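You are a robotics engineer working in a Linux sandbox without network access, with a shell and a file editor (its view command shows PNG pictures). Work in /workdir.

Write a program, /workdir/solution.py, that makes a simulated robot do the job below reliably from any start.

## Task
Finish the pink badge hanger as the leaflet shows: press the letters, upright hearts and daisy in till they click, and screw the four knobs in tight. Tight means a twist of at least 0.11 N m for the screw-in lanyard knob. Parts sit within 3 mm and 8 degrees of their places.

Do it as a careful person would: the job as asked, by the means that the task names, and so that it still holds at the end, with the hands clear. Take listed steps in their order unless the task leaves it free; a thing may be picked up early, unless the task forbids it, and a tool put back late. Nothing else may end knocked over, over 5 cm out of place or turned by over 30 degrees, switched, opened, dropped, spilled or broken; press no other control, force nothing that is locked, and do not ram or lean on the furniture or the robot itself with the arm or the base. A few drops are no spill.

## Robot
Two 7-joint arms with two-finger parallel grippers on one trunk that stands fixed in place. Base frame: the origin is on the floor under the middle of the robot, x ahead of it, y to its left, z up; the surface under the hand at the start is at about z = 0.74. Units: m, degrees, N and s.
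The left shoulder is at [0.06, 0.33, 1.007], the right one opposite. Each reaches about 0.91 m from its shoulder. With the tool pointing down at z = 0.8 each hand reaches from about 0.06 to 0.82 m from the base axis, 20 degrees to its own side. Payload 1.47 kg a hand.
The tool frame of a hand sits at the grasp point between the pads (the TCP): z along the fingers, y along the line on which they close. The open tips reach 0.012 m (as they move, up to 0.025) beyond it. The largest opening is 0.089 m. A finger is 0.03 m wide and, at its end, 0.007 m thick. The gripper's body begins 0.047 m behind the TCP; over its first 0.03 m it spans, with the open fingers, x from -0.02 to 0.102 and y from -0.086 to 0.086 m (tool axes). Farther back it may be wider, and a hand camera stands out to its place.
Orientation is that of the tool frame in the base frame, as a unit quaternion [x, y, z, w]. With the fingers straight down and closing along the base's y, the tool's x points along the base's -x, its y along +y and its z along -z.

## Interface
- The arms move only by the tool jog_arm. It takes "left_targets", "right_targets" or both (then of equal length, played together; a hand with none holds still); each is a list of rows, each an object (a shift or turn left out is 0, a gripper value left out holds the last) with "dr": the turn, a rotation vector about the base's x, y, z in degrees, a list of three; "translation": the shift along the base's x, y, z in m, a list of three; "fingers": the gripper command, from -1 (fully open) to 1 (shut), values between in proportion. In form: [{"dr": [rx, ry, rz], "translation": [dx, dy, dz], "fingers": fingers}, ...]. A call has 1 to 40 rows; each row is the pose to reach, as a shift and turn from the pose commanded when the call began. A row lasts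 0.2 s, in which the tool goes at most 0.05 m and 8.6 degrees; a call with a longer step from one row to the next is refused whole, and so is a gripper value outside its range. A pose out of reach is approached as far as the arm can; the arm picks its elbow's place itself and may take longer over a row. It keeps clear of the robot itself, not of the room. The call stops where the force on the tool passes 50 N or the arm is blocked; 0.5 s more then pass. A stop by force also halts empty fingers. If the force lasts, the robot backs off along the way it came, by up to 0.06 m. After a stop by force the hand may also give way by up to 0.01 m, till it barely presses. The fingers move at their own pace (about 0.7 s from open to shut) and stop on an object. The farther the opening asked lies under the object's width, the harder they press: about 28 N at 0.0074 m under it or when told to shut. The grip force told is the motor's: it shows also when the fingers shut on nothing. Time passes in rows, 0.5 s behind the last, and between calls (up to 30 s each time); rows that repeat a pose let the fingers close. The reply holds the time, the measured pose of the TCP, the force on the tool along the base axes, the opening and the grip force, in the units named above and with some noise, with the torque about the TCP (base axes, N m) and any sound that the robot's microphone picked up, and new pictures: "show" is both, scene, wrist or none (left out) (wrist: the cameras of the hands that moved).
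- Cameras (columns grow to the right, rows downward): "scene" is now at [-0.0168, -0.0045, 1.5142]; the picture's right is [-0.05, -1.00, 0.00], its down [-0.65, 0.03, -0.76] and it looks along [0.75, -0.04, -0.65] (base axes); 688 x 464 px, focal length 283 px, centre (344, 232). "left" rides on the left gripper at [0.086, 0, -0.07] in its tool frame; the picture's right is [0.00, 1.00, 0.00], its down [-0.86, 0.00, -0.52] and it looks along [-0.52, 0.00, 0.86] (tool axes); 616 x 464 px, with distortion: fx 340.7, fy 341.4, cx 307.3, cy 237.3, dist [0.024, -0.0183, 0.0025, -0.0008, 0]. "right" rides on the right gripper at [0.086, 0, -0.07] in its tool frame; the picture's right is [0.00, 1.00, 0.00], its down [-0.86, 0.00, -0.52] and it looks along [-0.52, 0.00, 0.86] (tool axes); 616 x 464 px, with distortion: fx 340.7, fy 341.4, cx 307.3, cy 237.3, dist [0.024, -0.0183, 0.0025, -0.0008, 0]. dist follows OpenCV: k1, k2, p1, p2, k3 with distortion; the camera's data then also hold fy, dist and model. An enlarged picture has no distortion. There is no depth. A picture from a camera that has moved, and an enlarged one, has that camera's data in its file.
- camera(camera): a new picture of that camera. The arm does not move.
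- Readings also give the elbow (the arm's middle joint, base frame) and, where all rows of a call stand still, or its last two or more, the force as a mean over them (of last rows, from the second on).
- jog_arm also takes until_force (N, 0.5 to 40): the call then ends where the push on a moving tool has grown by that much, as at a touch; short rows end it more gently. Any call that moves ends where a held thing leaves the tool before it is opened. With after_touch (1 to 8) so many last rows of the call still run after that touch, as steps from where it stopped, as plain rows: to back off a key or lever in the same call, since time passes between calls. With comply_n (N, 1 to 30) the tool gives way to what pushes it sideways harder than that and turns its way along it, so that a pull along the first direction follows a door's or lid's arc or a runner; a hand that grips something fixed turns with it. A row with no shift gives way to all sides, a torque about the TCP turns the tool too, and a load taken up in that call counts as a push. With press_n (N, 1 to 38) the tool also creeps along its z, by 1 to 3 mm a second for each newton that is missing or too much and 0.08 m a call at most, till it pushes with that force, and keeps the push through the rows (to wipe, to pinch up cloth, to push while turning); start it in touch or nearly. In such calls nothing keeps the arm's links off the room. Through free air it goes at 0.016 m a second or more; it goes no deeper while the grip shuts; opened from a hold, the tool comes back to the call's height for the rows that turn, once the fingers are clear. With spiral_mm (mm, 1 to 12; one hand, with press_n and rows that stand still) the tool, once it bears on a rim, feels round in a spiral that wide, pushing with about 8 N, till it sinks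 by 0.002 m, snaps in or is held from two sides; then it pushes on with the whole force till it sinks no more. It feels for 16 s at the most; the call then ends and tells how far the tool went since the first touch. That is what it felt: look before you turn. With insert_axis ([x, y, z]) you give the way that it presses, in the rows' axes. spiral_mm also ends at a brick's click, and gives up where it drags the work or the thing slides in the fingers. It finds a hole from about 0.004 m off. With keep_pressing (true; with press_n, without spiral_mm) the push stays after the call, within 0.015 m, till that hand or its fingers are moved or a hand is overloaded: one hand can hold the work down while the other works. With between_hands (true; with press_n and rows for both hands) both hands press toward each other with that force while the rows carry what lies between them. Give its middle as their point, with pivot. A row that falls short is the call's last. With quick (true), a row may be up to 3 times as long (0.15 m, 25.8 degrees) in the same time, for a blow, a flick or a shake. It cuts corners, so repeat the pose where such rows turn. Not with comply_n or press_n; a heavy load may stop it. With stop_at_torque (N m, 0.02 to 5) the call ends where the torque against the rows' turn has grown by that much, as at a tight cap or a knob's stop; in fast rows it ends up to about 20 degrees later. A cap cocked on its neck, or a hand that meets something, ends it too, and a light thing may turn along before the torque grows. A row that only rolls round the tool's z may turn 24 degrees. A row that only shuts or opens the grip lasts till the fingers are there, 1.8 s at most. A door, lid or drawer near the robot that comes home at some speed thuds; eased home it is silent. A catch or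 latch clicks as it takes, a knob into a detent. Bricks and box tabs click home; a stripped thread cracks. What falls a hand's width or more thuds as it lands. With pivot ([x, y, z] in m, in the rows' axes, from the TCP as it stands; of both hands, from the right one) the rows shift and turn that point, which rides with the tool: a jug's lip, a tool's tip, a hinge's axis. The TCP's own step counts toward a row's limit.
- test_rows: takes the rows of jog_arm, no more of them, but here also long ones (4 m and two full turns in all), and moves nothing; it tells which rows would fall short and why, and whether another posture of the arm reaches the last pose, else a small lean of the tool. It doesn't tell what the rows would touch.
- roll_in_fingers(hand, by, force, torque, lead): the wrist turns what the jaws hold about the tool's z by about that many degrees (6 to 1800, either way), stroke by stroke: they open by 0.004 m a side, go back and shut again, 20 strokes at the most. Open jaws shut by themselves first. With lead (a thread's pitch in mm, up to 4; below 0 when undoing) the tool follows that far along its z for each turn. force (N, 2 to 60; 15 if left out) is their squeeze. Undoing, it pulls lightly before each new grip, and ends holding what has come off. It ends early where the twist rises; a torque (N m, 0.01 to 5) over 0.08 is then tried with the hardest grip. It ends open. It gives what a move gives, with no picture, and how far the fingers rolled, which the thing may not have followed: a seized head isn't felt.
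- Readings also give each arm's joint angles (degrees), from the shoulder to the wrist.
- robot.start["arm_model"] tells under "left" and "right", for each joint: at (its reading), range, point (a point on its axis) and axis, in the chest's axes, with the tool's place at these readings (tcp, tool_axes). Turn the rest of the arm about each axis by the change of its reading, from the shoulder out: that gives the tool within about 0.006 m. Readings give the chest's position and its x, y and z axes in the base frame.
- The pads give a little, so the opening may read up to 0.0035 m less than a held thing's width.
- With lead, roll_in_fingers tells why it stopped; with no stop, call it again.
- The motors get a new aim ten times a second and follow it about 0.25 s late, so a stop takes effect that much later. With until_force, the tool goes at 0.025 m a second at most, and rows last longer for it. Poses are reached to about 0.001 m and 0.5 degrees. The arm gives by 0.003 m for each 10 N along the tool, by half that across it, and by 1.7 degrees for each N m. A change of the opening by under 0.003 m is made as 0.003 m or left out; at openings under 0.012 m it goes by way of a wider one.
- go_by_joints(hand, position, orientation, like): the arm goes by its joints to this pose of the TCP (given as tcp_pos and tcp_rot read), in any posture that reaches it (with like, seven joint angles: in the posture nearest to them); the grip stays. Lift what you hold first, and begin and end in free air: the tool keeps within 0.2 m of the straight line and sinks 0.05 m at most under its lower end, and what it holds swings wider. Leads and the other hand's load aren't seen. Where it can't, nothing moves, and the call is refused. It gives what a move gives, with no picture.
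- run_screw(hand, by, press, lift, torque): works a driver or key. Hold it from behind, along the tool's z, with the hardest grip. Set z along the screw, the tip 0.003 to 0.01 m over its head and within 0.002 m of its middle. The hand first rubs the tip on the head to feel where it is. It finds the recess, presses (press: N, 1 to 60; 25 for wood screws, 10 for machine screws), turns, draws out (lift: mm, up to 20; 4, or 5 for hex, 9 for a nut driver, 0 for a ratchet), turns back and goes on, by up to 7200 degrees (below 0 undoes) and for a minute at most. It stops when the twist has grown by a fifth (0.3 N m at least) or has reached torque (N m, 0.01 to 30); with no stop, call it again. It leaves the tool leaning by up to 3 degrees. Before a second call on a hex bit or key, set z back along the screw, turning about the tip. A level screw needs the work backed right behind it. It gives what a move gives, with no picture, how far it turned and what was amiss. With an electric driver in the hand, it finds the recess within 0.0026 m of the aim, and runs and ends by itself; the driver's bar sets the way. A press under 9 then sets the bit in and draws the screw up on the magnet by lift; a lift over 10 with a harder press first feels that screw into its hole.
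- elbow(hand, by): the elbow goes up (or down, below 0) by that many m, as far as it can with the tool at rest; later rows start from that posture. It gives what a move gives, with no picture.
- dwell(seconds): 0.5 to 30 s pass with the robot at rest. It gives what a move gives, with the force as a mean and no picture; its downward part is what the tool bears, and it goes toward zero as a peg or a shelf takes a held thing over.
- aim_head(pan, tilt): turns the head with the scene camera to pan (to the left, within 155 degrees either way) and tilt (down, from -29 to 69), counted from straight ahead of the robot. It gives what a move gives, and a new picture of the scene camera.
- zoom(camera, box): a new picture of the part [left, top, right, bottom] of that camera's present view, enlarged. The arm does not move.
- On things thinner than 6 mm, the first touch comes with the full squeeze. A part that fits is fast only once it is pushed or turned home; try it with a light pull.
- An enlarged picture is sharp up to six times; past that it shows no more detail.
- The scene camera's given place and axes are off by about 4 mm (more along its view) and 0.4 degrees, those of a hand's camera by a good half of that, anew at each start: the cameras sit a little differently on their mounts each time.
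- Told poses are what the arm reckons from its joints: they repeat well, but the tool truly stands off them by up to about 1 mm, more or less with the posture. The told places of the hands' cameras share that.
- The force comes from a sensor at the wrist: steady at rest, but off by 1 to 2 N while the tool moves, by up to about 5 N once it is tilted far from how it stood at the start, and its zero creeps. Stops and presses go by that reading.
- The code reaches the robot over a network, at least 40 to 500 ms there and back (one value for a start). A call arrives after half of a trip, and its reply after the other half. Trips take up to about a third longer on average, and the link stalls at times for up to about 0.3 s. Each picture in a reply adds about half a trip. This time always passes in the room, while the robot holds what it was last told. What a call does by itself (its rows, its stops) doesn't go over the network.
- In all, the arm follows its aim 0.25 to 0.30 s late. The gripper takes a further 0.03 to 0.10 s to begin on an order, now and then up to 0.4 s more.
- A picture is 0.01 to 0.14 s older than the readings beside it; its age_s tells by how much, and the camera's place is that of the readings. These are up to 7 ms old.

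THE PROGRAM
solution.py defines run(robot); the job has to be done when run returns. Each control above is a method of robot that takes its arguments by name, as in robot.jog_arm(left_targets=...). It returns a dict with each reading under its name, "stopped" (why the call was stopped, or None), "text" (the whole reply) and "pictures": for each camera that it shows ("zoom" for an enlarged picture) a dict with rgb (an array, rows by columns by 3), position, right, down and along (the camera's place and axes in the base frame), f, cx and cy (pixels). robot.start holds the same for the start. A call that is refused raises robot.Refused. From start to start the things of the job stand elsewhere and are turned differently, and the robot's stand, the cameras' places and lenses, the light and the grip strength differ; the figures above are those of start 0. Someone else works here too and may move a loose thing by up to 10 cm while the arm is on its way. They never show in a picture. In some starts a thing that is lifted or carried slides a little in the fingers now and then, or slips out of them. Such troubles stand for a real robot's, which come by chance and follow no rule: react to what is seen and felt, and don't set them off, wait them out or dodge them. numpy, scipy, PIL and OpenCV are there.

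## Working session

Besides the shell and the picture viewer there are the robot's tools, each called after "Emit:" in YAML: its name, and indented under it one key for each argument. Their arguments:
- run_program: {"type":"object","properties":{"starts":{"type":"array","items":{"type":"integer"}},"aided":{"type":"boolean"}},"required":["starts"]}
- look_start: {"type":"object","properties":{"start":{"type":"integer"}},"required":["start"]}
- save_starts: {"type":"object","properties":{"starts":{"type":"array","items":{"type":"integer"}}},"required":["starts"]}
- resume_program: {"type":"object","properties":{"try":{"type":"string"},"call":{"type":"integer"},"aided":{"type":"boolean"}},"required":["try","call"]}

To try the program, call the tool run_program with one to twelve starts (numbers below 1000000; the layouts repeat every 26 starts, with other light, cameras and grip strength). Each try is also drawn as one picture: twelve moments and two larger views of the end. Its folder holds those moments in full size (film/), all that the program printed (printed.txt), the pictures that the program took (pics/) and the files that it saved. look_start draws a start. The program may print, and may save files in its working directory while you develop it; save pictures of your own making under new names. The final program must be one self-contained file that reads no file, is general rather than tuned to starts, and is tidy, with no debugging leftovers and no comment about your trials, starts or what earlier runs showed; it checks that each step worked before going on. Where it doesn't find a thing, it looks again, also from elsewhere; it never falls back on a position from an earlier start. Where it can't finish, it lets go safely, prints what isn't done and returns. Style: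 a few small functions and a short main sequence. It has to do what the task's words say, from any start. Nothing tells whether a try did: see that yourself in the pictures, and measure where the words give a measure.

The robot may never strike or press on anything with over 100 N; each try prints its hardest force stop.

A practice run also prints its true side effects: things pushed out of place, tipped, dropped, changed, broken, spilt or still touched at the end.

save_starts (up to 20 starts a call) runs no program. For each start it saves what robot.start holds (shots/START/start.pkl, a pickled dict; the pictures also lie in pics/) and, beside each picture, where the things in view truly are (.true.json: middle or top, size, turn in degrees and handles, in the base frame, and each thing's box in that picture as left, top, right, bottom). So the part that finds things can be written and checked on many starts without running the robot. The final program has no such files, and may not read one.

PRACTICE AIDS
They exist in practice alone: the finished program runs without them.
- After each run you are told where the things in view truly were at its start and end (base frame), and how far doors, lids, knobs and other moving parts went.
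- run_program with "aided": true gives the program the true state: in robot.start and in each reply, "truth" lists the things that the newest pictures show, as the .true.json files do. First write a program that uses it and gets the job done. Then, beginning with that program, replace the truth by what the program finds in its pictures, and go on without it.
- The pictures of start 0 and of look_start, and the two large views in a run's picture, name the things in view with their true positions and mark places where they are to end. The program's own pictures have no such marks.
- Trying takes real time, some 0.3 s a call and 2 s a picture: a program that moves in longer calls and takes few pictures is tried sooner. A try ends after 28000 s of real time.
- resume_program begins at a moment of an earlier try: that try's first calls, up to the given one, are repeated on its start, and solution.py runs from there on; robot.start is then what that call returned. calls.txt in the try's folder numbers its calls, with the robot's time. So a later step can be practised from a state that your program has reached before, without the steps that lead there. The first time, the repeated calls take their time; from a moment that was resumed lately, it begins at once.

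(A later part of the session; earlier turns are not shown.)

```bash
cd /workdir; cat src/6_plan.py src/7_rig.py
```

```text
# ---------------------------------------------------------------- planning grips and stops on the way

Stop = namedtuple("Stop", "role pose")  # role: "place" on the plaque, or "table" for taking the part anew
REGRIP_COST, MOST_DROP = 6.0, 12 * MM


class Grips:
    """Ways to pinch a shape across its outline or by its faces: tool poses in its frame, by orientation and by offset."""
    PITCHES = np.arange(-180, 180, 10) * DEG
    OFFSETS = grid([-10, -5, 0, 5, 10], [0], [-3, -1, 1, 3, 5, 8, 11]) * MM

    def __init__(self, shape):
        if shape.rings:
            rim, levels = shape.points[shape.is_body & (shape.points[:, 2] == 0)], np.linspace(0, THICKNESS, 7)
            rim = np.vstack([rim, np.c_[shape.rings[0], 0 * shape.rings[0][:, 0]]])
            patch, frames = np.linspace(-3, 3, 3) * MM, turn(0, np.array([90, -90]) * DEG)
            faces = grid([0], [0], [-PEG_LENGTH, THICKNESS])[:, None] + grid(patch, [0], [0])
            ways = [self.across(faces.reshape(-1, 3) @ frame, patch, frame) for frame in frames]
        else:
            (radius, low), (_, high) = np.array(KNOB_PROFILE[5:7]) * MM
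            rim, levels, ways = np.array([[0, -radius, 0], [0, radius, 0]]), np.linspace(low, high, 7), []
        angles = np.arange(0, 360 / shape.symmetry, 7.5 if shape.family == "letter" else 11.25) * DEG
        ways += [self.across(rim @ frame, levels, frame) for frame in turn(2, angles)]
        self.pose, self.width, self.cost, self.lever = (np.concatenate(column) for column in zip(*ways))
        useful = np.isfinite(self.cost).any(1)
        for name, column in vars(self).items():
            setattr(self, name, column[useful])

    def across(self, rim, levels, frame):
        """The grips that close along the frame's y: their poses, widths, weakness and lever on the pegs."""
        low, high = rim[:, 1].min(), rim[:, 1].max()
        sides = [rim[abs(rim[:, 1] - y) < 0.3 * MM, 0] for y in (low, high)]
        centre = np.array([np.mean([(x.min(), x.max()) for x in sides]), (low + high) / 2, levels.mean()])
        R = turn(1, self.PITCHES + np.pi)
        tips = centre + self.OFFSETS @ R.transpose(0, 2, 1)
        holds, starts, ends = [], [], []
        for x in sides:
            touch = (grid(x, [0], levels) - tips[:, :, None]) @ R[:, None]
            depth = np.minimum(PAD_WIDTH / 2 - abs(touch[..., 0]), -touch[..., 2]).reshape(tips.shape[:2] + (len(x), -1))
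            holds.append(np.clip(depth.max(2) / (4 * MM), 0, 1).mean(-1))
            starts.append(np.where(depth.max(3) > MM, x, 1).min(-1))
            ends.append(np.where(depth.max(3) > MM, x, -1).max(-1))
        hold, start, end = np.min(holds, 0), np.max(starts, 0), np.min(ends, 0)
        skew = np.maximum(start - end, 0) / (high - low)
        breadth = np.max(np.subtract(ends, starts), 0).clip(0)
        cost = 1.5 / np.maximum(hold, 0.01) + 15 * skew + 1.5 / (1 + breadth / (5 * MM)) + 40 * abs(self.OFFSETS[:, 0])
        poses = pose(frame) @ pose(R[:, None], tips - R[:, None, :, 2] * finger_tip(high - low))
        return (np.float32(poses), np.full(hold.shape, high - low), np.where((hold > 0.2) & (skew < 0.16), cost, np.inf),
                abs(start + end) / 2)


grips_of = lru_cache(None)(Grips)


@lru_cache(None)
def laying_poses(shape):
    """Poses for letting go of the shape on the level z = 0: steady ones, and those from which it tips face up."""
    centre = shape.corner + np.argwhere(shape.solid).mean(0) * shape.CELL
    hull = ConvexHull(shape.points - centre)
    corners, found = hull.points[hull.vertices], []
    nudges = np.vstack([turn(2, np.arange(16) * np.pi / 8) @ turn(1, lean * DEG) @ UP for lean in (7, 14, 21)])
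    steady = [-np.array(down) for *down, level in hull.equations[np.argsort(-hull.equations[:, 3])]
              if (corners @ facing(-np.array(down)) @ -nudges.T).max(0).min() > -level * (1 if shape.rings else 0.99)]
    tipping = turn(2, np.arange(8 if shape.rings else 0) * np.pi / 4) @ turn(1, 45 * DEG) @ UP
    for up in steady + list(tipping):
        useful = up[2] > 0.7 or abs(up[2]) < 0.2
        if useful and all(np.max(shape.twins[:, :3, :3] @ up @ T[2, :3]) < 0.97 for T in found):
            found.append(pose(facing(up).T, -np.min(corners @ up) * UP - centre @ facing(up)))
    return found


def free_spot(room):
    """The freest spot on the table that both arms reach well."""
    spots = grid([0.35, 0.32, 0.38], [0, 0.04, -0.04, 0.08, -0.08, 0.12, -0.12], [room.board[2, 3] + TABLE * MM])
    around = grid(np.arange(-70, 71, 5), np.arange(-70, 71, 5), [1]) * MM
    return spots[np.sum((room.above(spots[:, None] + around) < 0) / np.sum(around ** 2, 1), 1).argmin()]


def pose_costs(room, grips, T, drop):
    """The cost of each grip with each hand on a part at pose T, and the height that the gripper has to spare."""
    cost, spare = np.full((2,) + grips.cost.shape, np.inf, np.float32), np.full(grips.cost.shape, -np.inf)
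    slope, sideways = -grips.pose[:, 0, :3, 2] @ T[2, :3], abs(grips.pose[:, 0, :3, 1] @ T[2, :3])
    downward = (slope > np.cos(72 * DEG)) & (sideways < np.sin(48 * DEG))
    row, column = np.nonzero(np.isfinite(grips.cost) & downward[:, None])
    for k in np.array_split(np.arange(len(row)), len(row) // 800 + 1):
        spare[row[k], column[k]] = room.clearance(T @ grips.pose[row[k], column[k]], grips.width[row[k], column[k]])
    i = np.flatnonzero(spare.max(1) > -drop)
    tight = np.where(spare[i] > -drop, 0.35 * np.maximum(1 - spare[i] / MM, 0), np.inf)
    tools = T @ grips.pose[i, (tight + grips.cost[i]).argmin(1)]
    for h, hand in enumerate(SIDE):
        cost[h, i] = (postures(hand, tools, room)[1].min(-1) + 4 * (1 - slope[i]) + 3 * sideways[i] ** 2)[:, None] + tight
    return cost, spare


class Access:
    """What it costs, by hand and grip, to bring a part to a stop and to take it from there."""

    def __init__(self, room, shape, grips, stop):
        self.stop, self.twins = stop, shape.twins
        drop = {"table": MOST_DROP, "place": 2 * MM}.get(stop.role, 0)
        costs, spare = map(np.array, zip(*(pose_costs(room, grips, stop.pose @ twin, drop) for twin in self.twins)))
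        self.bring, self.twin = costs.min(0), costs.argmin(0)
        self.take = np.where(spare[:, None] > 0, costs, np.inf).min(0) + grips.cost
        if stop.role == "place":
            self.bring += 0.2 * grips.lever / MM + 4 * (1 + grips.pose[..., 2, 2])

    def best(self, take, onward=0):
        """The least cost of getting here and onward, with the (hand, orientation, offset) and the stop that it is for."""
        total = take + self.bring + onward
        choice = np.unravel_index(total.argmin(), total.shape)
        return total[choice], choice, Stop(self.stop.role, self.stop.pose @ self.twins[self.twin[choice]])


def table_options(room, shape, grips, take, place):
    """The best way to each stop on the table. Where no grip leads on to the place, the more upright is the better."""
    spot, last = free_spot(room), Access(room, shape, grips_of(shape), place)
    for T in laying_poses(shape) if np.isfinite(last.bring).any() else []:
        for yaw in np.arange(0, 360, 90 if shape.rings else 45) * DEG:
            stop = Stop("table", pose(turn(2, yaw), spot) @ T)
            way = Access(room, shape, grips_of(shape), stop)
            onward = REGRIP_COST + min(last.best(way.take)[0], 30 - 15 * T[2, 2])
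            yield (way if grips is grips_of(shape) else Access(room, shape, grips, stop)).best(take, onward)


def best_stop(room, shape, grips, take, place, detour):
    """The (hand, orientation, offset) among the grips, and the stop for it, that lead to the place most easily."""
    options = [] if detour else [Access(room, shape, grips, place).best(take)]
    if np.isfinite(take).any() and (detour or options[0][0] > take.min() + REGRIP_COST + 6):
        options += table_options(room, shape, grips, take, place)
    cost, choice, stop = min(options, key=lambda option: option[0], default=(np.inf, None, place))
    note("  best stop", stop.role, cost, stop.pose[:3, 3], stop.pose[2, 2])  # dev
    if not np.isfinite(cost):
        raise NoGrip(f"no grip will do for the {shape.kind}")
    return choice, stop


def plan_move(room, part, place, detour, whim):
    """The hand, its pose and opening on the part, and the stop to take it to. With a whim, other grips get a chance."""
    grips = grips_of(part.shape)
    source = Access(room, part.shape, grips, Stop("source", part.pose))
    take = source.take + RANDOM.uniform(0, whim, source.take.shape[:2] + (1,))
    choice, stop = best_stop(room, part.shape, grips, take, place, detour)
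    grip = source.twins[source.twin[choice]] @ grips.pose[choice[1:]]
    stop = Stop(stop.role, stop.pose @ grips.pose[choice[1:]] @ inv(grip))
    return list(SIDE)[choice[0]], grip, grips.width[choice[1:]], stop


def plan_onward(room, hand, held, width, place, detour):
    """The best stop for a part as it now sits in the hand."""
    grip = SimpleNamespace(pose=inv(held.pose)[None, None], width=np.full((1, 1), width), cost=np.zeros((1, 1)), lever=0)
    take = np.where(np.array(list(SIDE)) == hand, 0, np.inf)[:, None, None]
    return best_stop(room, held.shape, grip, take, place, detour)[1]


# ---------------------------------------------------------------- the robot

class Rig:
    """The robot, with its latest readings, its cameras' corrections and the room that it has to keep clear of."""

    def __init__(self, robot):
        self.robot, self.state, self.heard = robot, robot.start, ""
        self.mount = dict.fromkeys(("scene", *SIDE), np.eye(4))
        self.lens = {camera: View(picture) for camera, picture in robot.start["pictures"].items()}
        self.seat = {hand: inv(self.tool(hand)) @ self.lens[hand].told for hand in SIDE}
        self.load = dict.fromkeys(SIDE, NOTHING)
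        self.parked, self.room = set(), None

    def call(self, control, **arguments):
        """Runs a control and tells why it was stopped, if it was."""
        try:
            self.state = getattr(self.robot, control)(**arguments)
        except self.robot.Refused as reason:
            note("refused", control, str(reason)[:200], np.array(arguments.get("like", 0)), self.joints(arguments.get("hand", "left")) / DEG)  # dev
            raise Trouble(f"{control} was refused: {reason}")
        self.heard += str(self.state.get("heard", ""))
        trace(self, control, arguments)  # dev
        return self.state["stopped"]

    def clicks(self):
        """How many parts have been heard to click in and stay in."""
        return self.heard.count("snap") - self.heard.count("pop")

    def tool(self, hand):
        return pose(Rotation.from_quat(self.state[hand + "_tcp_rot"]).as_matrix(), self.state[hand + "_tcp_pos"])

    def joints(self, hand):
        return np.array(self.state[hand + "_joint angles"]) * DEG

    def width(self, hand):
        return self.state[hand + "_gripper_width"]

    def fingers(self, hand):
        """Points round each of the two fingers."""
        half, tip = self.width(hand) / 2, finger_tip(self.width(hand))
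        return [apply(self.tool(hand), grid([-0.016, 0.016], [s * half, s * (half + 0.018)], [tip, -0.035])) for s in (1, -1)]

    def jog(self, hand, rows, **options):
        return self.call("jog_arm", **{hand + "_targets": rows}, **options)

    def open(self, hand, width):
        if abs(width - self.width(hand)) > MM:
            self.jog(hand, [{"fingers": float(np.clip(1 - 2 * width / FULL_OPENING, -1, 1))}])

    def line(self, hand, T, step=20 * MM, **options):
        """Goes straight to a pose near by."""
        now = self.tool(hand)
        shift, spin = T[:3, 3] - now[:3, 3], rotvec(T[:3, :3] @ now[:3, :3].T) / DEG
        count = int(np.clip(max(norm(shift) / step, norm(spin) / 5) + 1, 1, 40))
        return self.jog(hand, [{"translation": (shift * k / count).tolist(), "dr": (spin * k / count).tolist()}
                               for k in range(1, count + 1)], **options)

    def shift(self, hand, by, step=20 * MM, **options):
        return self.line(hand, shifted(self.tool(hand), by), step, **options)

    def press(self, hand, force):
        """Pushes along the fingers, giving way sideways. The push stays till it is eased off by a smaller one."""
        return self.jog(hand, [{}] * 12, press_n=force, comply_n=2)

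    def headroom(self, hand, T):
        """How high the gripper and its load are, at these poses, over anything that may lie or stand there."""
        points = np.concatenate([gripper_points(T, self.width(hand)), apply(T, self.load[hand])], -2)
        return np.minimum(self.room.above(points), points[..., 2] - self.room.deck).min(-1)

    def clear_posture(self, hand, above, T):
        """The best joint angles for going down to T from above it that can be reached through free air, if any."""
        now = self.joints(hand)
        (q, _), (high, low) = postures(hand, np.array([above, T]), self.room, 1, 0)
        cost = high + np.minimum(low, 10) + 0.4 * norm(q - now, axis=1)
        for goal in q[np.argsort(cost)[:np.isfinite(cost).sum():4][:15]]:
            tools, elbow, wrist = forward(hand, np.linspace(now, goal, 40)[3:])
            if self.headroom(hand, tools).min() > 0 and self.room.leeway(hand, elbow, wrist).min() > -0.02:
                return goal
        return None

    def go(self, hand, q, splits=3):
        """Goes to these joint angles, in halves if the whole way is refused."""
        T = forward(hand, q)[0]
        try:
            return self.call("go_by_joints", hand=hand, position=T[:3, 3].tolist(), like=(q / DEG).tolist(),
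                             orientation=Rotation.from_matrix(T[:3, :3]).as_quat().tolist())
        except Trouble:
            if not splits:
                raise
            return self.go(hand, (self.joints(hand) + q) / 2, splits - 1) or self.go(hand, q, splits - 1)

    def swing(self, hand, T):
        """Rises over all parts, goes across by the joints, and comes down gently to the pose."""
        for height in (0.015, 0.04, 0.07, 0.11, 0.16):
            lack = np.clip(height - self.headroom(hand, np.array([self.tool(hand), T])), 0, 0.25)
            stopped = lack[0] > 5 * MM and self.shift(hand, lack[0] * UP)
            q = self.clear_posture(hand, shifted(T, lack[1] * UP), T)
            if stopped or q is not None:
                stopped = (stopped or self.go(hand, q) or self.call("dwell", seconds=0.5)
                           or lack[1] and self.line(hand, T, 5 * MM, until_force=5))
                if stopped:
                    raise Trouble(f"the {hand} arm was stopped: {stopped}")
                return
        raise Trouble(f"the {hand} arm has no free way")

    def travel(self, hand, T):
        """Goes to a pose once the other arm is out of the way."""
        self.park(*(set(SIDE) - {hand}))
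        self.parked.discard(hand)
        self.swing(hand, T)

    def park(self, *hands):
        for hand in set(hands) - self.parked:
            y = 0.43 if hand == "left" else self.room.wall + 0.25
            self.swing(hand, pose(turn(2, SIDE[hand] * np.pi / 2) @ turn(0, np.pi), [0.33, y, 1.0]))
            self.parked.add(hand)

    def aims(self, hand, point, distance, direction):
        """Tool poses for looking at a point about that way, each with its cost and the hand."""
        angles = grid(np.arange(0, 360, 30), [0, 15, 31, 45], np.arange(0, 360, 45)) * DEG
        angles = angles[(angles[:, 1] > 0) | (angles[:, 2] == 0)]
        R = turn(2, angles[:, 0]) @ turn(0, np.pi) @ turn(2, angles[:, 2]) @ turn(1, angles[:, 1]) @ turn(2, -angles[:, 2])
        tools = pose(R, point - R @ (CAMERA + distance * CAMERA_AXIS))
        q, cost = postures(hand, tools, self.room, rise=0.05)
        cost = (cost + 0.25 * norm(q - self.joints(hand), axis=-1)).min(1) + 12 * (1 - R @ CAMERA_AXIS @ unit(direction))
        good = np.isfinite(cost) & (self.room.clearance(tools, FULL_OPENING) > 35 * MM) & (self.headroom(hand, tools) > 0)
        return [(c + (hand in self.parked), hand, tool) for c, tool in zip(cost[good], tools[good])]

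    def look_at(self, hands, point, distance, direction=-UP):
        """Brings the handiest of these hands' cameras over a point."""
        aims = sorted((aim for hand in hands for aim in self.aims(hand, point, distance, direction)), key=lambda aim: aim[0])
        for _, hand, tool in aims[:12:3]:
            with suppress(Trouble):
                self.travel(hand, tool)
                self.open(hand, FULL_OPENING)
                return hand
        raise Trouble("no hand's camera gets there")

    def view(self, camera, points=None):
        """A new picture, enlarged to the points if any are given."""
        if points is None:
            return View(self.robot.camera(camera=camera)["pictures"][camera], self.mount[camera])
        return View(self.robot.zoom(camera=camera, box=self.frame(camera, points))["pictures"]["zoom"], self.mount[camera])

    def frame(self, camera, points):
        lens = self.lens[camera]
        lens.pose = (self.tool(camera) @ self.seat[camera] if camera in SIDE else lens.told) @ self.mount[camera]
        uv, size = lens.project(points), np.array(lens.rgb.shape[1::-1])
        half = np.clip(np.max(np.ptp(uv, axis=0) / size), 1 / 6, 0.99) * size / 2
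        centre = np.clip((uv.min(0) + uv.max(0)) / 2, half, size - half)
        return np.r_[centre - half, centre + half].astype(int).tolist()


def ball(point, radius):
    return point + radius * unit(grid(*[[-1.0, 0, 1]] * 3))
```

```bash
cd /workdir; cat src/8_board.py src/9_survey.py src/9a_job.py
```

```text
# ---------------------------------------------------------------- the plaque's holes

def plaque_holes():
    return np.vstack([peg_centres(kind) + np.array([x, y, 0]) * MM for kind, x, y in PLACES])


def dark_dots(view, low, high, step=0.5 * MM):
    """The pixels of the round holes that show on a level rectangle, given by two corners."""
    x, y = (np.arange(a, b, step) for a, b in zip(low[:2], high[:2]))
    plane = grid(x, y, [low[2]]).reshape(len(x), len(y), 3)
    red = view.sample(view.project(plane), 0.5 * step * view.scale((low + high) / 2))[..., 0]
    ground = cv2.morphologyEx(red, cv2.MORPH_CLOSE, np.ones((int(11 * MM / step) | 1,) * 2, np.uint8))
    dark = (1 - red / np.maximum(ground, 1)) * (ground > 50)
    found = []
    for column, row, across, down, _ in cv2.connectedComponentsWithStats(np.uint8(dark > 0.3))[2][1:]:
        if min(row, column) > 2 and 2.5 * MM < min(across, down) * step and max(across, down) * step < 10.5 * MM:
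            window = np.s_[row - 2:row + down + 2, column - 2:column + across + 2]
            points, weight = plane[window].reshape(-1, 3), np.clip(dark[window] / dark[window].max() - 0.35, 0, 0.3).ravel()
            narrow, wide = np.sqrt(np.linalg.eigvalsh(np.cov(points[:, :2].T, aweights=weight)))
            if max(0.78 * wide, 1.05 * MM) < narrow < 2.1 * MM:
                found.append(np.average(points, 0, weight))
    found = np.reshape(found, (-1, 3))
    return view.project(found[view.shows(found, 6)])


def match_holes(view, holes, within):
    """Which of these holes (all on one level) show, and at which pixels, if they are that far off at the most."""
    pixels = dark_dots(view, holes.min(0) - [0.02, 0.02, 0], holes.max(0) + [0.02, 0.02, 0])
    if len(pixels) == 0:
        return np.zeros(0, int), pixels
    offsets = view.on_level(pixels, holes[0, 2]) - holes[:, None]
    offsets = offsets[np.arange(len(holes)), (nearest := norm(offsets, axis=-1).argmin(1))]
    near = np.flatnonzero(norm(offsets, axis=1) < within)
    if len(near) > 2:
        near = near[norm(offsets[near] - np.median(offsets[near], 0), axis=1) < 3 * MM]
    return near, pixels[nearest[near]]


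def find_board(view):
    """The board's rough pose from the pattern of the plaque's holes, if enough of it shows."""
    pixels = dark_dots(view, np.array([0.3, -0.65, PLAQUE_HEIGHT]), np.array([0.85, 0.55, PLAQUE_HEIGHT]), MM)
    best = (10, None)
    if len(pixels) > best[0]:
        dots = view.on_level(pixels, PLAQUE_HEIGHT)
        for R in turn(2, np.arange(-12, 13, 2) * DEG):
            offsets = (dots[:, None] - plaque_holes() @ R.T).reshape(-1, 3)
            misfit = norm(offsets[:, None] - offsets, axis=-1) / (5 * MM)
            votes = np.maximum(1 - misfit ** 2, 0).sum(1)
            if votes.max() > best[0]:
                best = (votes.max(), pose(R, offsets[misfit[votes.argmax()] < 1].mean(0)))
    return best[1]


def nudge(x):
    return pose(Rotation.from_rotvec(x[3:]).as_matrix(), x[:3])


def calibrate(views, board, leeway):
    """The camera's mount and the board's pose that fit the plaque's holes best."""
    holes = plaque_holes()
    matches = [match_holes(view, apply(board, holes), 12 * MM) for view in views]

    def misfit(x):
        T, errors = board @ nudge(np.r_[x[6:9], 0, 0, x[9]]), []
        for view, (shown, pixels) in zip(views, matches):
            view.pose = view.told @ nudge(x[:6])
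            errors.append((view.project(apply(T, holes[shown])) - pixels).ravel())
        return np.concatenate(errors + [x[:3] / (6 * MM), x[3:6] / 0.008, x[6:] / leeway])

    x = least_squares(misfit, np.zeros(10), x_scale=MM, loss="soft_l1", f_scale=0.3).x
    return nudge(x[:6]), board @ nudge(np.r_[x[6:9], 0, 0, x[9]])


def sight_holes(view, holes, target):
    """Where the target pose is, going by those holes round it that show."""
    holes = holes[norm(holes - target[:3, 3], axis=1) < 0.16]
    shown, pixels = match_holes(view, holes, 6 * MM)
    local = apply(inv(target), holes[shown])
    noise = (0.3 + norm(local, axis=1, keepdims=True) / 0.15)

    def misfit(x):
        errors = (view.project(apply(target @ nudge(x), local)) - pixels) / noise
        return np.r_[errors.ravel(), x / [2 * MM, 2 * MM, MM, 0.003, 0.003, 0.005]]

    note("  holes shown", len(shown), keep("holes", view))  # dev
    return target @ nudge(least_squares(misfit, np.zeros(6), x_scale=MM, loss="soft_l1").x)


# ---------------------------------------------------------------- finding the parts

def standing_out(colour, free):
    """For each family of parts, how far each spot of a picture (2 mm to the pixel) stands out in its way."""
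    colour = np.log(colour + 10)
    red, green, blue = np.moveaxis(colour, -1, 0)
    drab = free & (green - red >= np.percentile((green - red)[free], 60))
    r, g, b = np.moveaxis(colour - np.median(colour[drab], 0), -1, 0) * free
    hue = abs(r - g) + abs(g - b)

    def over_ground(tint, size):
        return tint - (cv2.medianBlur(np.uint8(np.clip(tint * 50 + 128, 0, 255)), size) - 128.0) / 50

    return {"letter": np.minimum(over_ground(-np.maximum(r, g), 55), 0.9) - 1.2 * np.maximum(r - b - 0.1, 0),
            "heart": over_ground(r - np.maximum(g, b), 31), "daisy": over_ground(np.minimum(r, g) - b, 31),
            "knob": 1.5 * np.minimum(over_ground(np.minimum(g, b), 31), np.minimum(g, b) + 0.15) - np.maximum(hue - 0.15, 0)}


def spots_in(view, board, covered):
    """The (strength, family, point) of what may be loose parts, leaving out the leaflet and the covered things."""
    corner = np.array([-330, WALL + 30, -10]) * MM
    x, y = np.arange(0, 670, 2), np.arange(0, LEFT_END - WALL - 45, 2)
    plane = apply(board, corner + grid(x, y, [0]) * MM).reshape(len(x), len(y), 3)
    foot, right, left, _, lean = LEAFLET
    leaflet = apply(board, np.array([(foot + h * lean, y, TABLE + h) for h in (0, 130) for y in (right, left)]) * MM)
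    free, eye = np.uint8(view.shows(plane)), apply(inv(board), view.eye[None])[0] - corner
    for thing in [leaflet] + covered:
        rays = apply(inv(board), thing) - corner - eye
        shadow = eye - rays * eye[2] / np.minimum(rays[:, 2:], -0.01)
        cv2.fillConvexPoly(free, cv2.convexHull(np.int32(shadow[:, 1::-1] / (2 * MM))), 0)
    free = cv2.erode(free, np.ones((5, 5), np.uint8)) > 0
    if not free.any():
        return []
    spots = []
    for family, score in standing_out(view.sample(view.project(plane), MM * view.scale(board[:3, 3])), free).items():
        score = cv2.GaussianBlur(np.float32(np.maximum(score, 0) * free), (0, 0), 5 if family == "letter" else 3)
        peaks = (score == ndimage.maximum_filter(score, 19 if family == "letter" else 15)) & (score > 0.15)
        spots += [(strength, family, point) for strength, point in zip(score[peaks], plane[peaks])]
    return spots


# ---------------------------------------------------------------- the workplace

class Bench:
    """What is known of the board and of the parts, loose or fixed."""

    def __init__(self, rig):
        self.rig, self.loose, self.fixed = rig, [], []
        self.board = self.locate_board()
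        self.furnish()
        self.calibrate_cameras()

    def furnish(self, without=None):
        self.rig.room = Room(self.board, [part for part in self.loose + self.fixed if part is not without])
        return self.rig.room

    def board_views(self):
        rig = self.rig
        yield from (rig.lens[hand] for hand in ("right", "left"))
        for y in (0, -0.25, 0.25):
            yield rig.view("scene", grid([0.35, 0.8], [y - 0.3, y + 0.3], [PLAQUE_HEIGHT]))
        for hand, by in (("right", -0.1), ("left", -0.2), ("right", 0.1)):
            rig.shift(hand, np.array([0, by, 0]))
            yield rig.view(hand)

    def locate_board(self):
        for view in self.board_views():
            board = find_board(view)
            if board is not None:
                return board
        raise Trouble("the plaque isn't to be seen")

    def plaque_views(self, hand):
        """Pictures from several sides in which enough of the plaque's holes show."""
        point = apply(self.board, np.array([[0.01, 0.1 * (hand == "left"), 0]]))[0]
        for x, y in ((0.5, 0), (0, -0.6), (-0.3, 0), (0.4, -0.4), (0, 0), (0.3, 0.3)):
            with suppress(Trouble):
                view = self.rig.view(self.rig.look_at([hand], point, 0.28, np.array([x, y * SIDE[hand], -1])))
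                if len(match_holes(view, apply(self.board, plaque_holes()), 12 * MM)[0]) >= 6:
                    yield view

    def calibrate_cameras(self):
        """Looks at the plaque from three sides with each hand, then with the head."""
        rig, boards = self.rig, []
        for hand in ("right", "left"):
            views = list(islice(self.plaque_views(hand), 3))
            if len(views) < 2:
                raise Trouble("too few of the plaque's holes show")
            rig.mount[hand], board = calibrate(views, self.board, 0.02)
            note("calibrated", hand, rig.mount[hand][:3, 3] / MM, board[:3, 3] / MM)  # dev
            boards.append(board)
        self.board = pose(Rotation.from_matrix(np.array(boards)[:, :3, :3]).mean().as_matrix(), np.mean(boards, 0)[:3, 3])
        self.furnish()
        rig.park(*SIDE)
        rig.mount["scene"] = calibrate([rig.view("scene", apply(self.board, 1.2 * plaque_holes()))], self.board, 1e-4)[0]

    def places(self):
        return [Part(shape_of(kind), self.board @ pose(p=np.array([x, y, 0]) * MM)) for kind, x, y in PLACES]

    def missing(self, family, parts=None):
        """The kinds of that family that aren't among the parts, or else among all that are known."""
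        kinds = [kind for kind, _, _ in PLACES if shape_of(kind).family == family]
        for part in self.loose + self.fixed if parts is None else parts:
            if part.shape.kind in kinds:
                kinds.remove(part.shape.kind)
        return kinds

    def forget(self, part):
        """Strikes out what was known of the part, and of any other that was thought to lie there."""
        self.loose = [other for other in self.loose if norm(middle(part) - middle(other)) > 12 * MM
                      and not (other.shape is part.shape and part.shape.family == "letter")]

    def record(self, part, fixed=False):
        self.forget(part)
        (self.fixed if fixed else self.loose).append(part)
        self.furnish()

    def spots(self, view, *hands):
        covered = [finger for hand in hands for finger in self.rig.fingers(hand)]
        return spots_in(view, self.board, covered + [outline(part) for part in self.fixed])

    def identify(self, hand, kinds, point):
        """Looks at the point from above and from the sides, till it is clear what lies there and how."""
        rig, views, fits, direction = self.rig, [], [], -UP
        for turned in (0, 2.4, 0):
            views.append(rig.view(rig.look_at([hand], point, CLOSE_UP, direction), ball(point, 0.048)))
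            fits = recognise([f.part for f in fits[:4]] + rough_parts(kinds, views[-1], point, 10), views)
            best = fits[0]
            rival = max([f.merit for f in fits if differs(f.part, best.part, 5 * MM, 12 * DEG)] + [0])
            note("  found", best.part.shape.kind, "merit", best.merit, "rival", rival, "share", best.share, middle(best.part) / MM, "tilt", np.arccos(best.part.pose[2, 2]) / DEG, keep("close", views[-1], parts=[best.part]))  # dev
            if best.share < 0.3 or (views[1:] and best.merit > rival + 8):
                break
            point = middle(best.part) if best.share > 0.6 else point
            side = np.arctan(np.tan(np.arctan2(*best.part.pose[1::-1, 2]))) + turned + RANDOM.normal(0, 0.3)
            direction = np.array([0.7 * np.cos(side), 0.7 * np.sin(side), -1])
        new = all(norm(middle(best.part) - middle(other)) > 12 * MM for other in self.fixed)
        return best.part if best.share > 0.45 and best.merit > 0 and new else None

    def inspect(self, family, point):
        """Looks closely for a part of that family at or near the point, and notes it."""
        kinds = self.missing(family, self.fixed) if family == "letter" else [family]
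        hand = self.rig.look_at(SIDE, point, CLOSE_UP)
        view = self.rig.view(hand)
        spots = [(norm(spot - point) / 0.12 - strength, spot) for strength, sort, spot in self.spots(view, hand)
                 if sort == family and self.is_new(family, spot, 0.02)]
        note("inspect", family, hand, point, keep("wide", view), np.sort([s for s, p in spots])[:3])  # dev
        for rank, spot in sorted(spots + [(0.05, point)], key=lambda spot: spot[0])[:3]:
            part = self.identify(hand, kinds, spot) if rank < 0.7 else None
            if part:
                self.record(part)
                return part
        return None

    def is_new(self, family, point, distance):
        return all(norm(point - middle(part)) > (distance if part.shape.family == family else 0.012) for part in self.loose)

    def survey(self):
        """Finds the loose parts with the head's camera, and takes a close look at those that are new."""
        rig, spots = self.rig, []
        rig.park(*SIDE)
        for side in (-1, 1):
            view = rig.view("scene", apply(self.board, grid([-0.3, 0.3], [-0.03 * side, 0.54 * side], [-0.02])))
            spots += [spot for spot in self.spots(view, *SIDE) if (spot[2][1] - self.board[1, 3]) * side > -0.01]
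            keep("head", view)  # dev
        self.follow_up(spots, 4)
        note("surveyed", [part.shape.kind for part in self.loose])  # dev

    def follow_up(self, spots, rounds):
        """Inspects the strongest spots, from left to right, till nothing is missing or little hope is left."""
        spots = sorted(spots, key=lambda spot: -spot[0])
        for _ in range(rounds):
            spots = [spot for spot in spots if self.is_new(*spot[1:], 0.036)]
            batch = [spot for family in TINT for spot in [s for s in spots if s[1] == family][:len(self.missing(family))]]
            spots = [spot for spot in spots if not any(spot is other for other in batch)]
            for _, family, point in sorted(batch, key=lambda spot: -spot[2][1]):
                if self.missing(family) and self.is_new(family, point, 0.03):
                    with suppress(Trouble):
                        self.inspect(family, point)

    def sweep(self, point):
        """Searches round a point with a hand's camera."""
        hand = self.rig.look_at(SIDE, point, 0.3)
        self.follow_up(self.spots(self.rig.view(hand), hand), 1)

    def find(self, place):
        """The nearest loose part for a place, if any is to be found. If none is known, head and hands look for one."""
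        points = apply(self.board, grid([-0.15, 0.13], [0, 0.22, -0.22, 0.44, -0.44], [-0.02]))
        searches = [self.survey] + [partial(self.sweep, point) for point in points]
        while not any(part.shape is place.shape for part in self.loose):
            if not searches:
                return None
            with suppress(Trouble):
                searches.pop(0)()
        return min((part for part in self.loose if part.shape is place.shape), key=lambda part: gap(part, place))


def gap(part, other):
    return KDTree(outline(part)).query(outline(other))[0].min()
```

```bash
cd /workdir; cat src/9b_hands.py src/9c_main.py; cat dev/devlog.py
```

```text
# ---------------------------------------------------------------- moving a part

def way_in(tool):
    """The most upward direction in which the pads slide clear of what is between them."""
    return unit(UP - tool[2, 1] * tool[:3, 1])


def over(tool, part, width):
    """The tool's pose drawn back till its fingertips are well clear of the part."""
    up = way_in(tool)
    tips = apply(tool, grid([-PAD_WIDTH / 2, PAD_WIDTH / 2], [0], [finger_tip(width)]))
    return shifted(tool, up * (np.max(outline(part) @ up) - np.min(tips @ up) + 22 * MM))


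def look_down(rig, hand, part, in_hole=False):
    """The part as the hand's camera sees it now. A knob in its hole may not show on the pale plaque: it is felt later."""
    view = rig.view(hand, ball(middle(part), 0.04))
    seen = see_again(view, part)
    note("  see", part.shape.kind, hand, "share", seen.share, "moved", (middle(seen.part) - middle(part)) / MM, rotvec(seen.part.pose @ inv(part.pose)) / DEG, keep("down", view, parts=[seen.part]))  # dev
    if seen.share > 0.45:
        return seen.part
    if in_hole and part.shape.kind == "knob":
        return part
    raise Lost(f"the {part.shape.kind} isn't where it was")


def reach_for(bench, part, hand, grip, width):
    """Brings the open fingers round the part. Gives the part as it was seen from close by."""
    rig = bench.rig
    bench.furnish()
    rig.open(hand, width + 2 * GAP)
    rig.travel(hand, over(part.pose @ grip, part, width))
    seen = look_down(rig, hand, part)
    if differs(seen, part, 6 * MM, 10 * DEG):
        raise Lost(f"the {part.shape.kind} lies differently now")
    tool = seen.pose @ grip
    up = way_in(tool)
    tool = shifted(tool, up * np.clip(-bench.furnish(without=part).clearance(tool, width), 0, 2 * MM))
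    if rig.line(hand, over(tool, seen, width), until_force=5) or rig.line(hand, tool, 3 * MM, until_force=5):
        note("  touched", (rig.tool(hand) - tool)[:3, 3] / MM)  # dev
        if norm((rig.tool(hand) - tool)[:3, 3]) > 3 * MM:
            raise Trouble(f"the fingers met something at the {part.shape.kind}")
        rig.shift(hand, 1.5 * MM * up)
    return seen


def pick(bench, part, hand, grip, width):
    """Takes the part up, with no more than a light pull if it is on the plaque. Gives it in the tool's frame."""
    rig = bench.rig
    seen = reach_for(bench, part, hand, grip, width)
    rig.open(hand, 0)
    held = Part(part.shape, inv(rig.tool(hand)) @ seen.pose)
    note("  shut", (rig.width(hand) - width) / MM, rig.state[hand + "_force"], "off", held.pose[:3, 3] / MM - inv(grip)[:3, 3] / MM)  # dev
    bench.forget(part)
    rig.load[hand] = outline(held)
    on_plaque = np.all(abs((inv(bench.board) @ seen.pose)[:2, 3]) < [0.07, 0.2])
    if rig.shift(hand, 0.035 * UP, 4 * MM, until_force=4 if on_plaque else 10):
        let_go(bench, hand, held)
        raise Lost(f"the {part.shape.kind} didn't come up")
    return held


def see_held(rig, hand, held):
    """Measures how the part sits in the fingers."""
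    if rig.width(hand) < 5 * MM:
        raise Lost(f"the {held.shape.kind} isn't in the fingers")
    tool = rig.tool(hand)
    part = Part(held.shape, tool @ held.pose)

    def between_pads(other):
        across = apply(inv(tool), outline(other))[:, 1]
        rolled = abs(abs(other.pose[:3, 2] @ tool[:3, 1]) - abs(part.pose[:3, 2] @ tool[:3, 1]))
        return rolled < 0.5 and min(-across.min(), across.max()) > rig.width(hand) / 2 - 3 * MM

    view = rig.view(hand, ball(middle(part), 0.04))
    seen = see_again(view, part, between_pads)
    note("  held", seen.share, "shift", (middle(seen.part) - middle(part)) @ tool[:3, :3] / MM, "turn", rotvec(seen.part.pose @ inv(part.pose)) @ tool[:3, :3] / DEG, keep("held", view, parts=[seen.part]))  # dev
    held = Part(held.shape, inv(tool) @ seen.part.pose)
    rig.load[hand] = outline(held)
    return held


def insert(bench, hand, held, place):
    """Lowers the pegs into their holes, feeling round if they land beside them. Tells whether they went in."""
    rig = bench.rig
    target = Part(held.shape, sight_holes(rig.view(hand), apply(bench.board, plaque_holes()), place.pose))
    home = aligned(target, rig.tool(hand) @ held.pose).pose @ inv(held.pose)
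    enough = THREAD_START + MM if held.shape.kind == "knob" else 4.5 * MM

    def left():
        return rig.tool(hand)[2, 3] - home[2, 3]

    if not rig.line(hand, shifted(home, 12 * MM * UP), 5 * MM, until_force=5):
        rig.line(hand, shifted(home, -MM * UP), 0.8 * MM, until_force=3)
    note("  holes", (target.pose - place.pose)[:3, 3] / MM, "touch", (rig.tool(hand) - home)[:3, 3] / MM)  # dev
    if enough < left() < PEG_LENGTH - 2 * MM:
        rig.line(hand, shifted(home, -MM * UP), 0.5 * MM, until_force=7)
        note("  pushed", (rig.tool(hand) - home)[:3, 3] / MM)  # dev
    if enough < left() < PEG_LENGTH + 2.5 * MM:
        rig.jog(hand, [{}] * 2, press_n=9, spiral_mm=3, insert_axis=[0, 0, -1])
        note("  spiral", (rig.tool(hand) - home)[:3, 3] / MM, rig.state["stopped"])  # dev
    return left() < enough


def let_go(bench, hand, held):
    """Opens the fingers and draws them back. Gives the part where it was left."""
    rig = bench.rig
    part, width = Part(held.shape, rig.tool(hand) @ held.pose), rig.width(hand) + 2 * GAP + MM
    rig.open(hand, width)
    rig.load[hand] = NOTHING
    rig.line(hand, over(rig.tool(hand), part, width), 8 * MM)
    return part


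def set_down(bench, hand, held, stop):
    """Lays the part on the table, or lets it go just over it where the fingers can't get lower, and looks at it."""
    rig = bench.rig
    tool = stop.pose @ inv(held.pose)
    tool = shifted(tool, UP * max(-rig.room.clearance(tool, rig.width(hand)), 0.5 * MM))
    rig.travel(hand, shifted(tool, 0.015 * UP))
    rig.line(hand, tool, 2 * MM, until_force=3)
    if not bench.inspect(held.shape.family, middle(let_go(bench, hand, held))):
        raise Lost(f"the {held.shape.kind} isn't where it was laid")


def move(bench, part, place, detour=False, whim=0):
    """Takes a part into its holes, or else to where a better grip can be had. Plans anew if it slides in the fingers."""
    rig, goal, misses = bench.rig, Stop("place", place.pose), 0
    dump("plan%03d" % rig.state["clock"], bench, part=(part.shape.kind, part.pose), place=place.pose)  # dev
    hand, grip, width, stop = plan_move(bench.furnish(without=part), part, goal, detour, whim)
    note("MOVE", part.shape.kind, hand, "to", stop.role, "pick z", (part.pose @ grip)[:3, 2], "put z", (stop.pose @ grip)[:3, 2], "w", width / MM)  # dev
    held, planned = pick(bench, part, hand, grip, width), Part(part.shape, inv(grip))
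    for _ in range(8):
        held = see_held(rig, hand, held)
        if misses == 2 or differs(held, planned, 4 * MM, 6 * DEG):
            planned, stop = held, plan_onward(rig.room, hand, held, rig.width(hand), goal, detour or misses >= 2)
        if stop.role == "table":
            return set_down(bench, hand, held, stop)
        hover = shifted(stop.pose, 22 * MM * UP)
        if differs(Part(held.shape, hover), Part(held.shape, rig.tool(hand) @ held.pose), 8 * MM, 8 * DEG):
            rig.travel(hand, hover @ inv(held.pose))
        elif insert(bench, hand, held, stop):
            return bench.record(look_down(rig, hand, let_go(bench, hand, held), in_hole=True))
        else:
            misses += 1
            rig.shift(hand, 14 * MM * UP, 4 * MM)
    raise Trouble(f"the {part.shape.kind} wouldn't go in")


# ---------------------------------------------------------------- fastening a part

def is_seated(part, place, turn_allowed=np.pi):
    """Whether the part stands in the place's holes, turned by no more than is allowed."""
    T = inv(place.pose) @ aligned(part, place.pose).pose
    height, lean = (THREAD_START + 3 * MM, 15 * DEG) if part.shape.kind == "knob" else (5.5 * MM, 8 * DEG)
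    note("  seat?", T[:3, 3] / MM, "lean", np.arccos(T[2, 2]) / DEG, "twist", twist(T) / DEG) if norm(T[:3, 3]) < 0.02 else None  # dev
    return norm(T[:2, 3]) < 7 * MM and T[2, 3] < height and T[2, 2] > np.cos(lean) and abs(twist(T)) < turn_allowed


def from_above(rig, place, part, yaws, height):
    """The handiest hand, and its pose straight over the part in its place, at one of these turns and that high."""
    foot = np.r_[part.pose[:2, 3], place.pose[2, 3]]
    tools = pose(place.pose[:3, :3] @ turn(2, yaws) @ turn(0, np.pi), foot + height * UP)
    costs = {hand: (cost + 0.25 * norm(q - rig.joints(hand), axis=-1)).min(1) + 3 * (hand in rig.parked)
             for hand in SIDE for q, cost in [postures(hand, tools, rig.room)]}
    hand = min(costs, key=lambda hand: costs[hand].min())
    return hand, tools[costs[hand].argmin()]


def feel_top(rig, place, part):
    """Sets the fingertips on a part, over its pegs. Gives the hand, and how far the part stands over its home."""
    span = np.ptp(part.shape.pegs, axis=0)
    width = max(norm(span) - 7 * MM, 0)
    yaws = np.arctan2(span[1], span[0]) + np.array([0.5, -0.5]) * np.pi if span.any() else np.arange(8) * np.pi / 4
    hand, tool = from_above(rig, place, part, yaws, part.shape.points[:, 2].max() + finger_tip(width))
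    rig.travel(hand, shifted(tool, 0.028 * UP))
    rig.open(hand, width)
    if not rig.line(hand, shifted(tool, -6 * MM * UP), 2 * MM, until_force=3):
        raise Lost(f"the {part.shape.kind} isn't in its place")
    note("  fingertips at", (rig.tool(hand) - tool)[:3, 3] / MM, hand)  # dev
    return hand, rig.tool(hand)[2, 3] - tool[2, 3]


def press_home(rig, place, part, clicks):
    """Presses on the part till that many clicks have been heard in all. Tells whether they have."""
    hand, _ = feel_top(rig, place, part)
    for force in (24, 31, 37):
        rig.press(hand, force)
        note("  pressed", force, rig.state[hand + "_force"], rig.state.get("heard"))  # dev
        if rig.clicks() >= clicks:
            break
    rig.press(hand, 1)
    rig.shift(hand, 0.03 * UP, 8 * MM)
    return rig.clicks() >= clicks


def grip_knob(rig, place, knob):
    """Shuts the fingers on the knob's head from straight above. Gives the hand and the knob as it stands in it."""
    width = 2 * KNOB_PROFILE[5][0] * MM
    height = knob.pose[2, 3] - place.pose[2, 3] + 25 * MM + finger_tip(width)
    hand, tool = from_above(rig, place, knob, np.arange(8) * np.pi / 4, height)
    rig.open(hand, width + 4 * GAP)
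    rig.travel(hand, over(tool, knob, width))
    seen = look_down(rig, hand, knob, in_hole=True)
    tool = shifted(tool, (seen.pose - knob.pose)[:3, 3])
    if (not is_seated(seen, place) or rig.line(hand, over(tool, seen, width), until_force=5)
            or rig.line(hand, tool, 3 * MM, until_force=5)):
        raise Trouble("the fingers don't get round the knob")
    rig.open(hand, 0)
    note("  knob gripped", rig.width(hand) / MM, rig.state[hand + "_force"])  # dev
    if rig.width(hand) < width - 5 * MM:
        raise Lost("the knob isn't in its place")
    return hand, Part(knob.shape, inv(tool) @ seen.pose)


def screw_home(bench, place, knob):
    """Rolls the knob down till the twist says that it is tight, and feels whether it is down on the plaque."""
    rig = bench.rig
    hand, held = grip_knob(rig, place, knob)
    for _ in range(5):
        stopped = rig.call("roll_in_fingers", hand=hand, by=1080, lead=THREAD_PITCH / MM, torque=TIGHT)
        note("  rolled", rig.state.get("fingers rolled"), stopped, rig.state[hand + "_force"], rig.state.get("heard"))  # dev
        tight = "rose to the torque" in str(stopped) and rig.state["fingers rolled"] < 20
        if tight:
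            break
    knob = Part(knob.shape, pose(place.pose[:3, :3], let_go(bench, hand, held).pose[:3, 3]))
    hand, height = feel_top(rig, place, knob)
    rig.shift(hand, 0.03 * UP, 8 * MM)
    if height > 3 * MM and tight:
        hand, held = grip_knob(rig, place, Part(knob.shape, shifted(place.pose, height * UP)))
        rig.call("roll_in_fingers", hand=hand, by=-1080, lead=-THREAD_PITCH / MM)
        let_go(bench, hand, held)
    if height > 3 * MM or not tight:
        raise Trouble("the knob isn't down tight")


# ---------------------------------------------------------------- the job

def free_hands(bench):
    """Lays down what a hand still holds and lifts the hands clear. Gives the point under a hand that held something."""
    rig, point = bench.rig, None
    for hand in set(SIDE) - rig.parked:
        if len(rig.load[hand]):
            if rig.width(hand) > 5 * MM:
                spot = free_spot(rig.room)
                rig.shift(hand, max(0.015 - rig.headroom(hand, rig.tool(hand)), 0) * UP, until_force=5)
                rig.shift(hand, (spot - apply(rig.tool(hand), rig.load[hand]).mean(0)) * [1, 1, 0], until_force=5)
                rig.shift(hand, (spot - rig.tool(hand)[:3, 3]) * UP, 5 * MM, until_force=3)
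            point = np.r_[apply(rig.tool(hand), rig.load[hand]).mean(0)[:2], bench.board[2, 3] - 0.01]
            rig.open(hand, rig.width(hand) + 2 * GAP)
            rig.load[hand] = NOTHING
        if rig.headroom(hand, rig.tool(hand)) < 0:
            rig.shift(hand, 0.04 * way_in(rig.tool(hand)), 8 * MM)
    return point


def recover(bench, part, trouble):
    """Frees the hands and finds out what has become of the part."""
    with suppress(Trouble):
        point = free_hands(bench)
        if isinstance(trouble, Lost):
            bench.forget(part)
        bench.furnish()
        bench.inspect(part.shape.family, middle(part) if point is None else point)
    with suppress(Trouble):
        if bench.missing(part.shape.family):
            bench.survey()


def clear_away(bench, part):
    """Lays a part that is in the way aside."""
    move(bench, part, next(place for place in bench.places() if place.shape is part.shape), detour=True)


def install(bench, place):
    """Brings a part to the place and fastens it, looking again after each mishap. Tells whether that worked."""
    clicks, mishaps, hemmed_in, stuck = bench.rig.clicks() + 1, 0, False, False
    for tries in range(MOST_TRIES):
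        part = bench.find(place)
        if part is None:
            break
        blockers = [other for other in bench.loose if other is not part
                    and min(gap(other, place), gap(other, part) if hemmed_in else 1) < (0.05 if hemmed_in else 0.015)]
        try:
            if blockers:
                part, hemmed_in = blockers[RANDOM.integers(len(blockers))], False
                clear_away(bench, part)
            elif stuck or not is_seated(part, place, (3 + tries / 4) * DEG):
                stuck = False
                move(bench, part, place, whim=2 * mishaps)
            elif place.shape.kind == "knob":
                screw_home(bench, place, part)
                return True
            elif press_home(bench.rig, place, part, clicks):
                return True
            else:
                stuck = True
                raise Trouble("no click was heard")
        except Trouble as trouble:
            print(f"{place.shape.kind}: {trouble}; looking again")
            note("TROUBLE", trouble)  # dev
            mishaps, hemmed_in = mishaps + 1, isinstance(trouble, NoGrip)
            recover(bench, part, trouble)
    return False


def run(robot):
    rig = Rig(robot)
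    bench = Bench(rig)
    for place in bench.places():
        done = install(bench, place)
        note("=== DONE" if done else "=== FAILED", place.shape.kind)  # dev
        if done:
            bench.record(place, fixed=True)
        else:
            print("not done:", place.shape.kind)
    rig.park(*SIDE)
    note("heard", rig.heard, "cpu", __import__("time").process_time())  # dev
import time,pickle,numpy as np
np.set_printoptions(precision=2,suppress=True,linewidth=200)
S={'n':0,'clock':0,'k':0}
def note(*a):
    with open('log.txt','a') as f: print('[%d %.0fs]'%(S['n'],S['clock']),*[('%.2f'%x if isinstance(x,(float,np.floating)) else x) for x in a],file=f)
def trace(rig,control,args):
    S['n']+=1; st=rig.state; S['clock']=st['clock']; h=args.get('hand') or ('left' if 'left_targets' in args else 'right')
    with open('trace.txt','a') as f:
        print('#%d'%S['n'],control,h,{k:v for k,v in args.items() if 'targets' not in k and k not in('like','orientation','position','hand')},'t=%.1f'%st['clock'],'p',np.array(st[h+'_tcp_pos'])*1000,'F',st[h+'_force'],'M',st[h+'_ft_torque'],'w',st[h+'_gripper_width'],'stop',str(st['stopped'])[:150],file=f)
        for l in st['text'].split('\n'):
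            if l.split(':')[0] not in st and l.strip() and 'joints allow' not in l and 'as much as was asked' not in l: print('     ',l[:600],file=f)
        for k in st:
            if k not in S.setdefault('keys',set(st)) and 'mean force' not in k and 'stopped in' not in k and 'joints allow' not in k: print('      KEY',k,st[k],file=f)
def keep(name,view,**extra):
    import cv2
    S['k']+=1; d={k:v for k,v in vars(view).items() if k not in('cache','rgb')}; d['jpg']=cv2.imencode('.jpg',view.rgb[:,:,::-1],[1,97])[1]
    for k,v in extra.items():
        if k=='parts': v=[(p[0].kind,p[1]) for p in v]
        d[k]=v
    pickle.dump(d,open('k%03d_%s.pkl'%(S['k'],name),'wb'))
    return 'k%03d'%S['k']
    
_trace=trace
def trace(rig,control,args):
    _trace(rig,control,args)
    if S['clock']>LIMIT: raise RuntimeError('dev time limit')
LIMIT=2300
def dump(name,bench,**extra):
    rig=bench.rig
    d=dict(board=bench.board,loose=[(p.shape.kind,p.pose) for p in bench.loose],fixed=[(p.shape.kind,p.pose) for p in bench.fixed],mount=rig.mount,parked=rig.parked,q={h:rig.joints(h) for h in ('left','right')},**extra)
    pickle.dump(d,open('%s.pickle'%name,'wb'))
```

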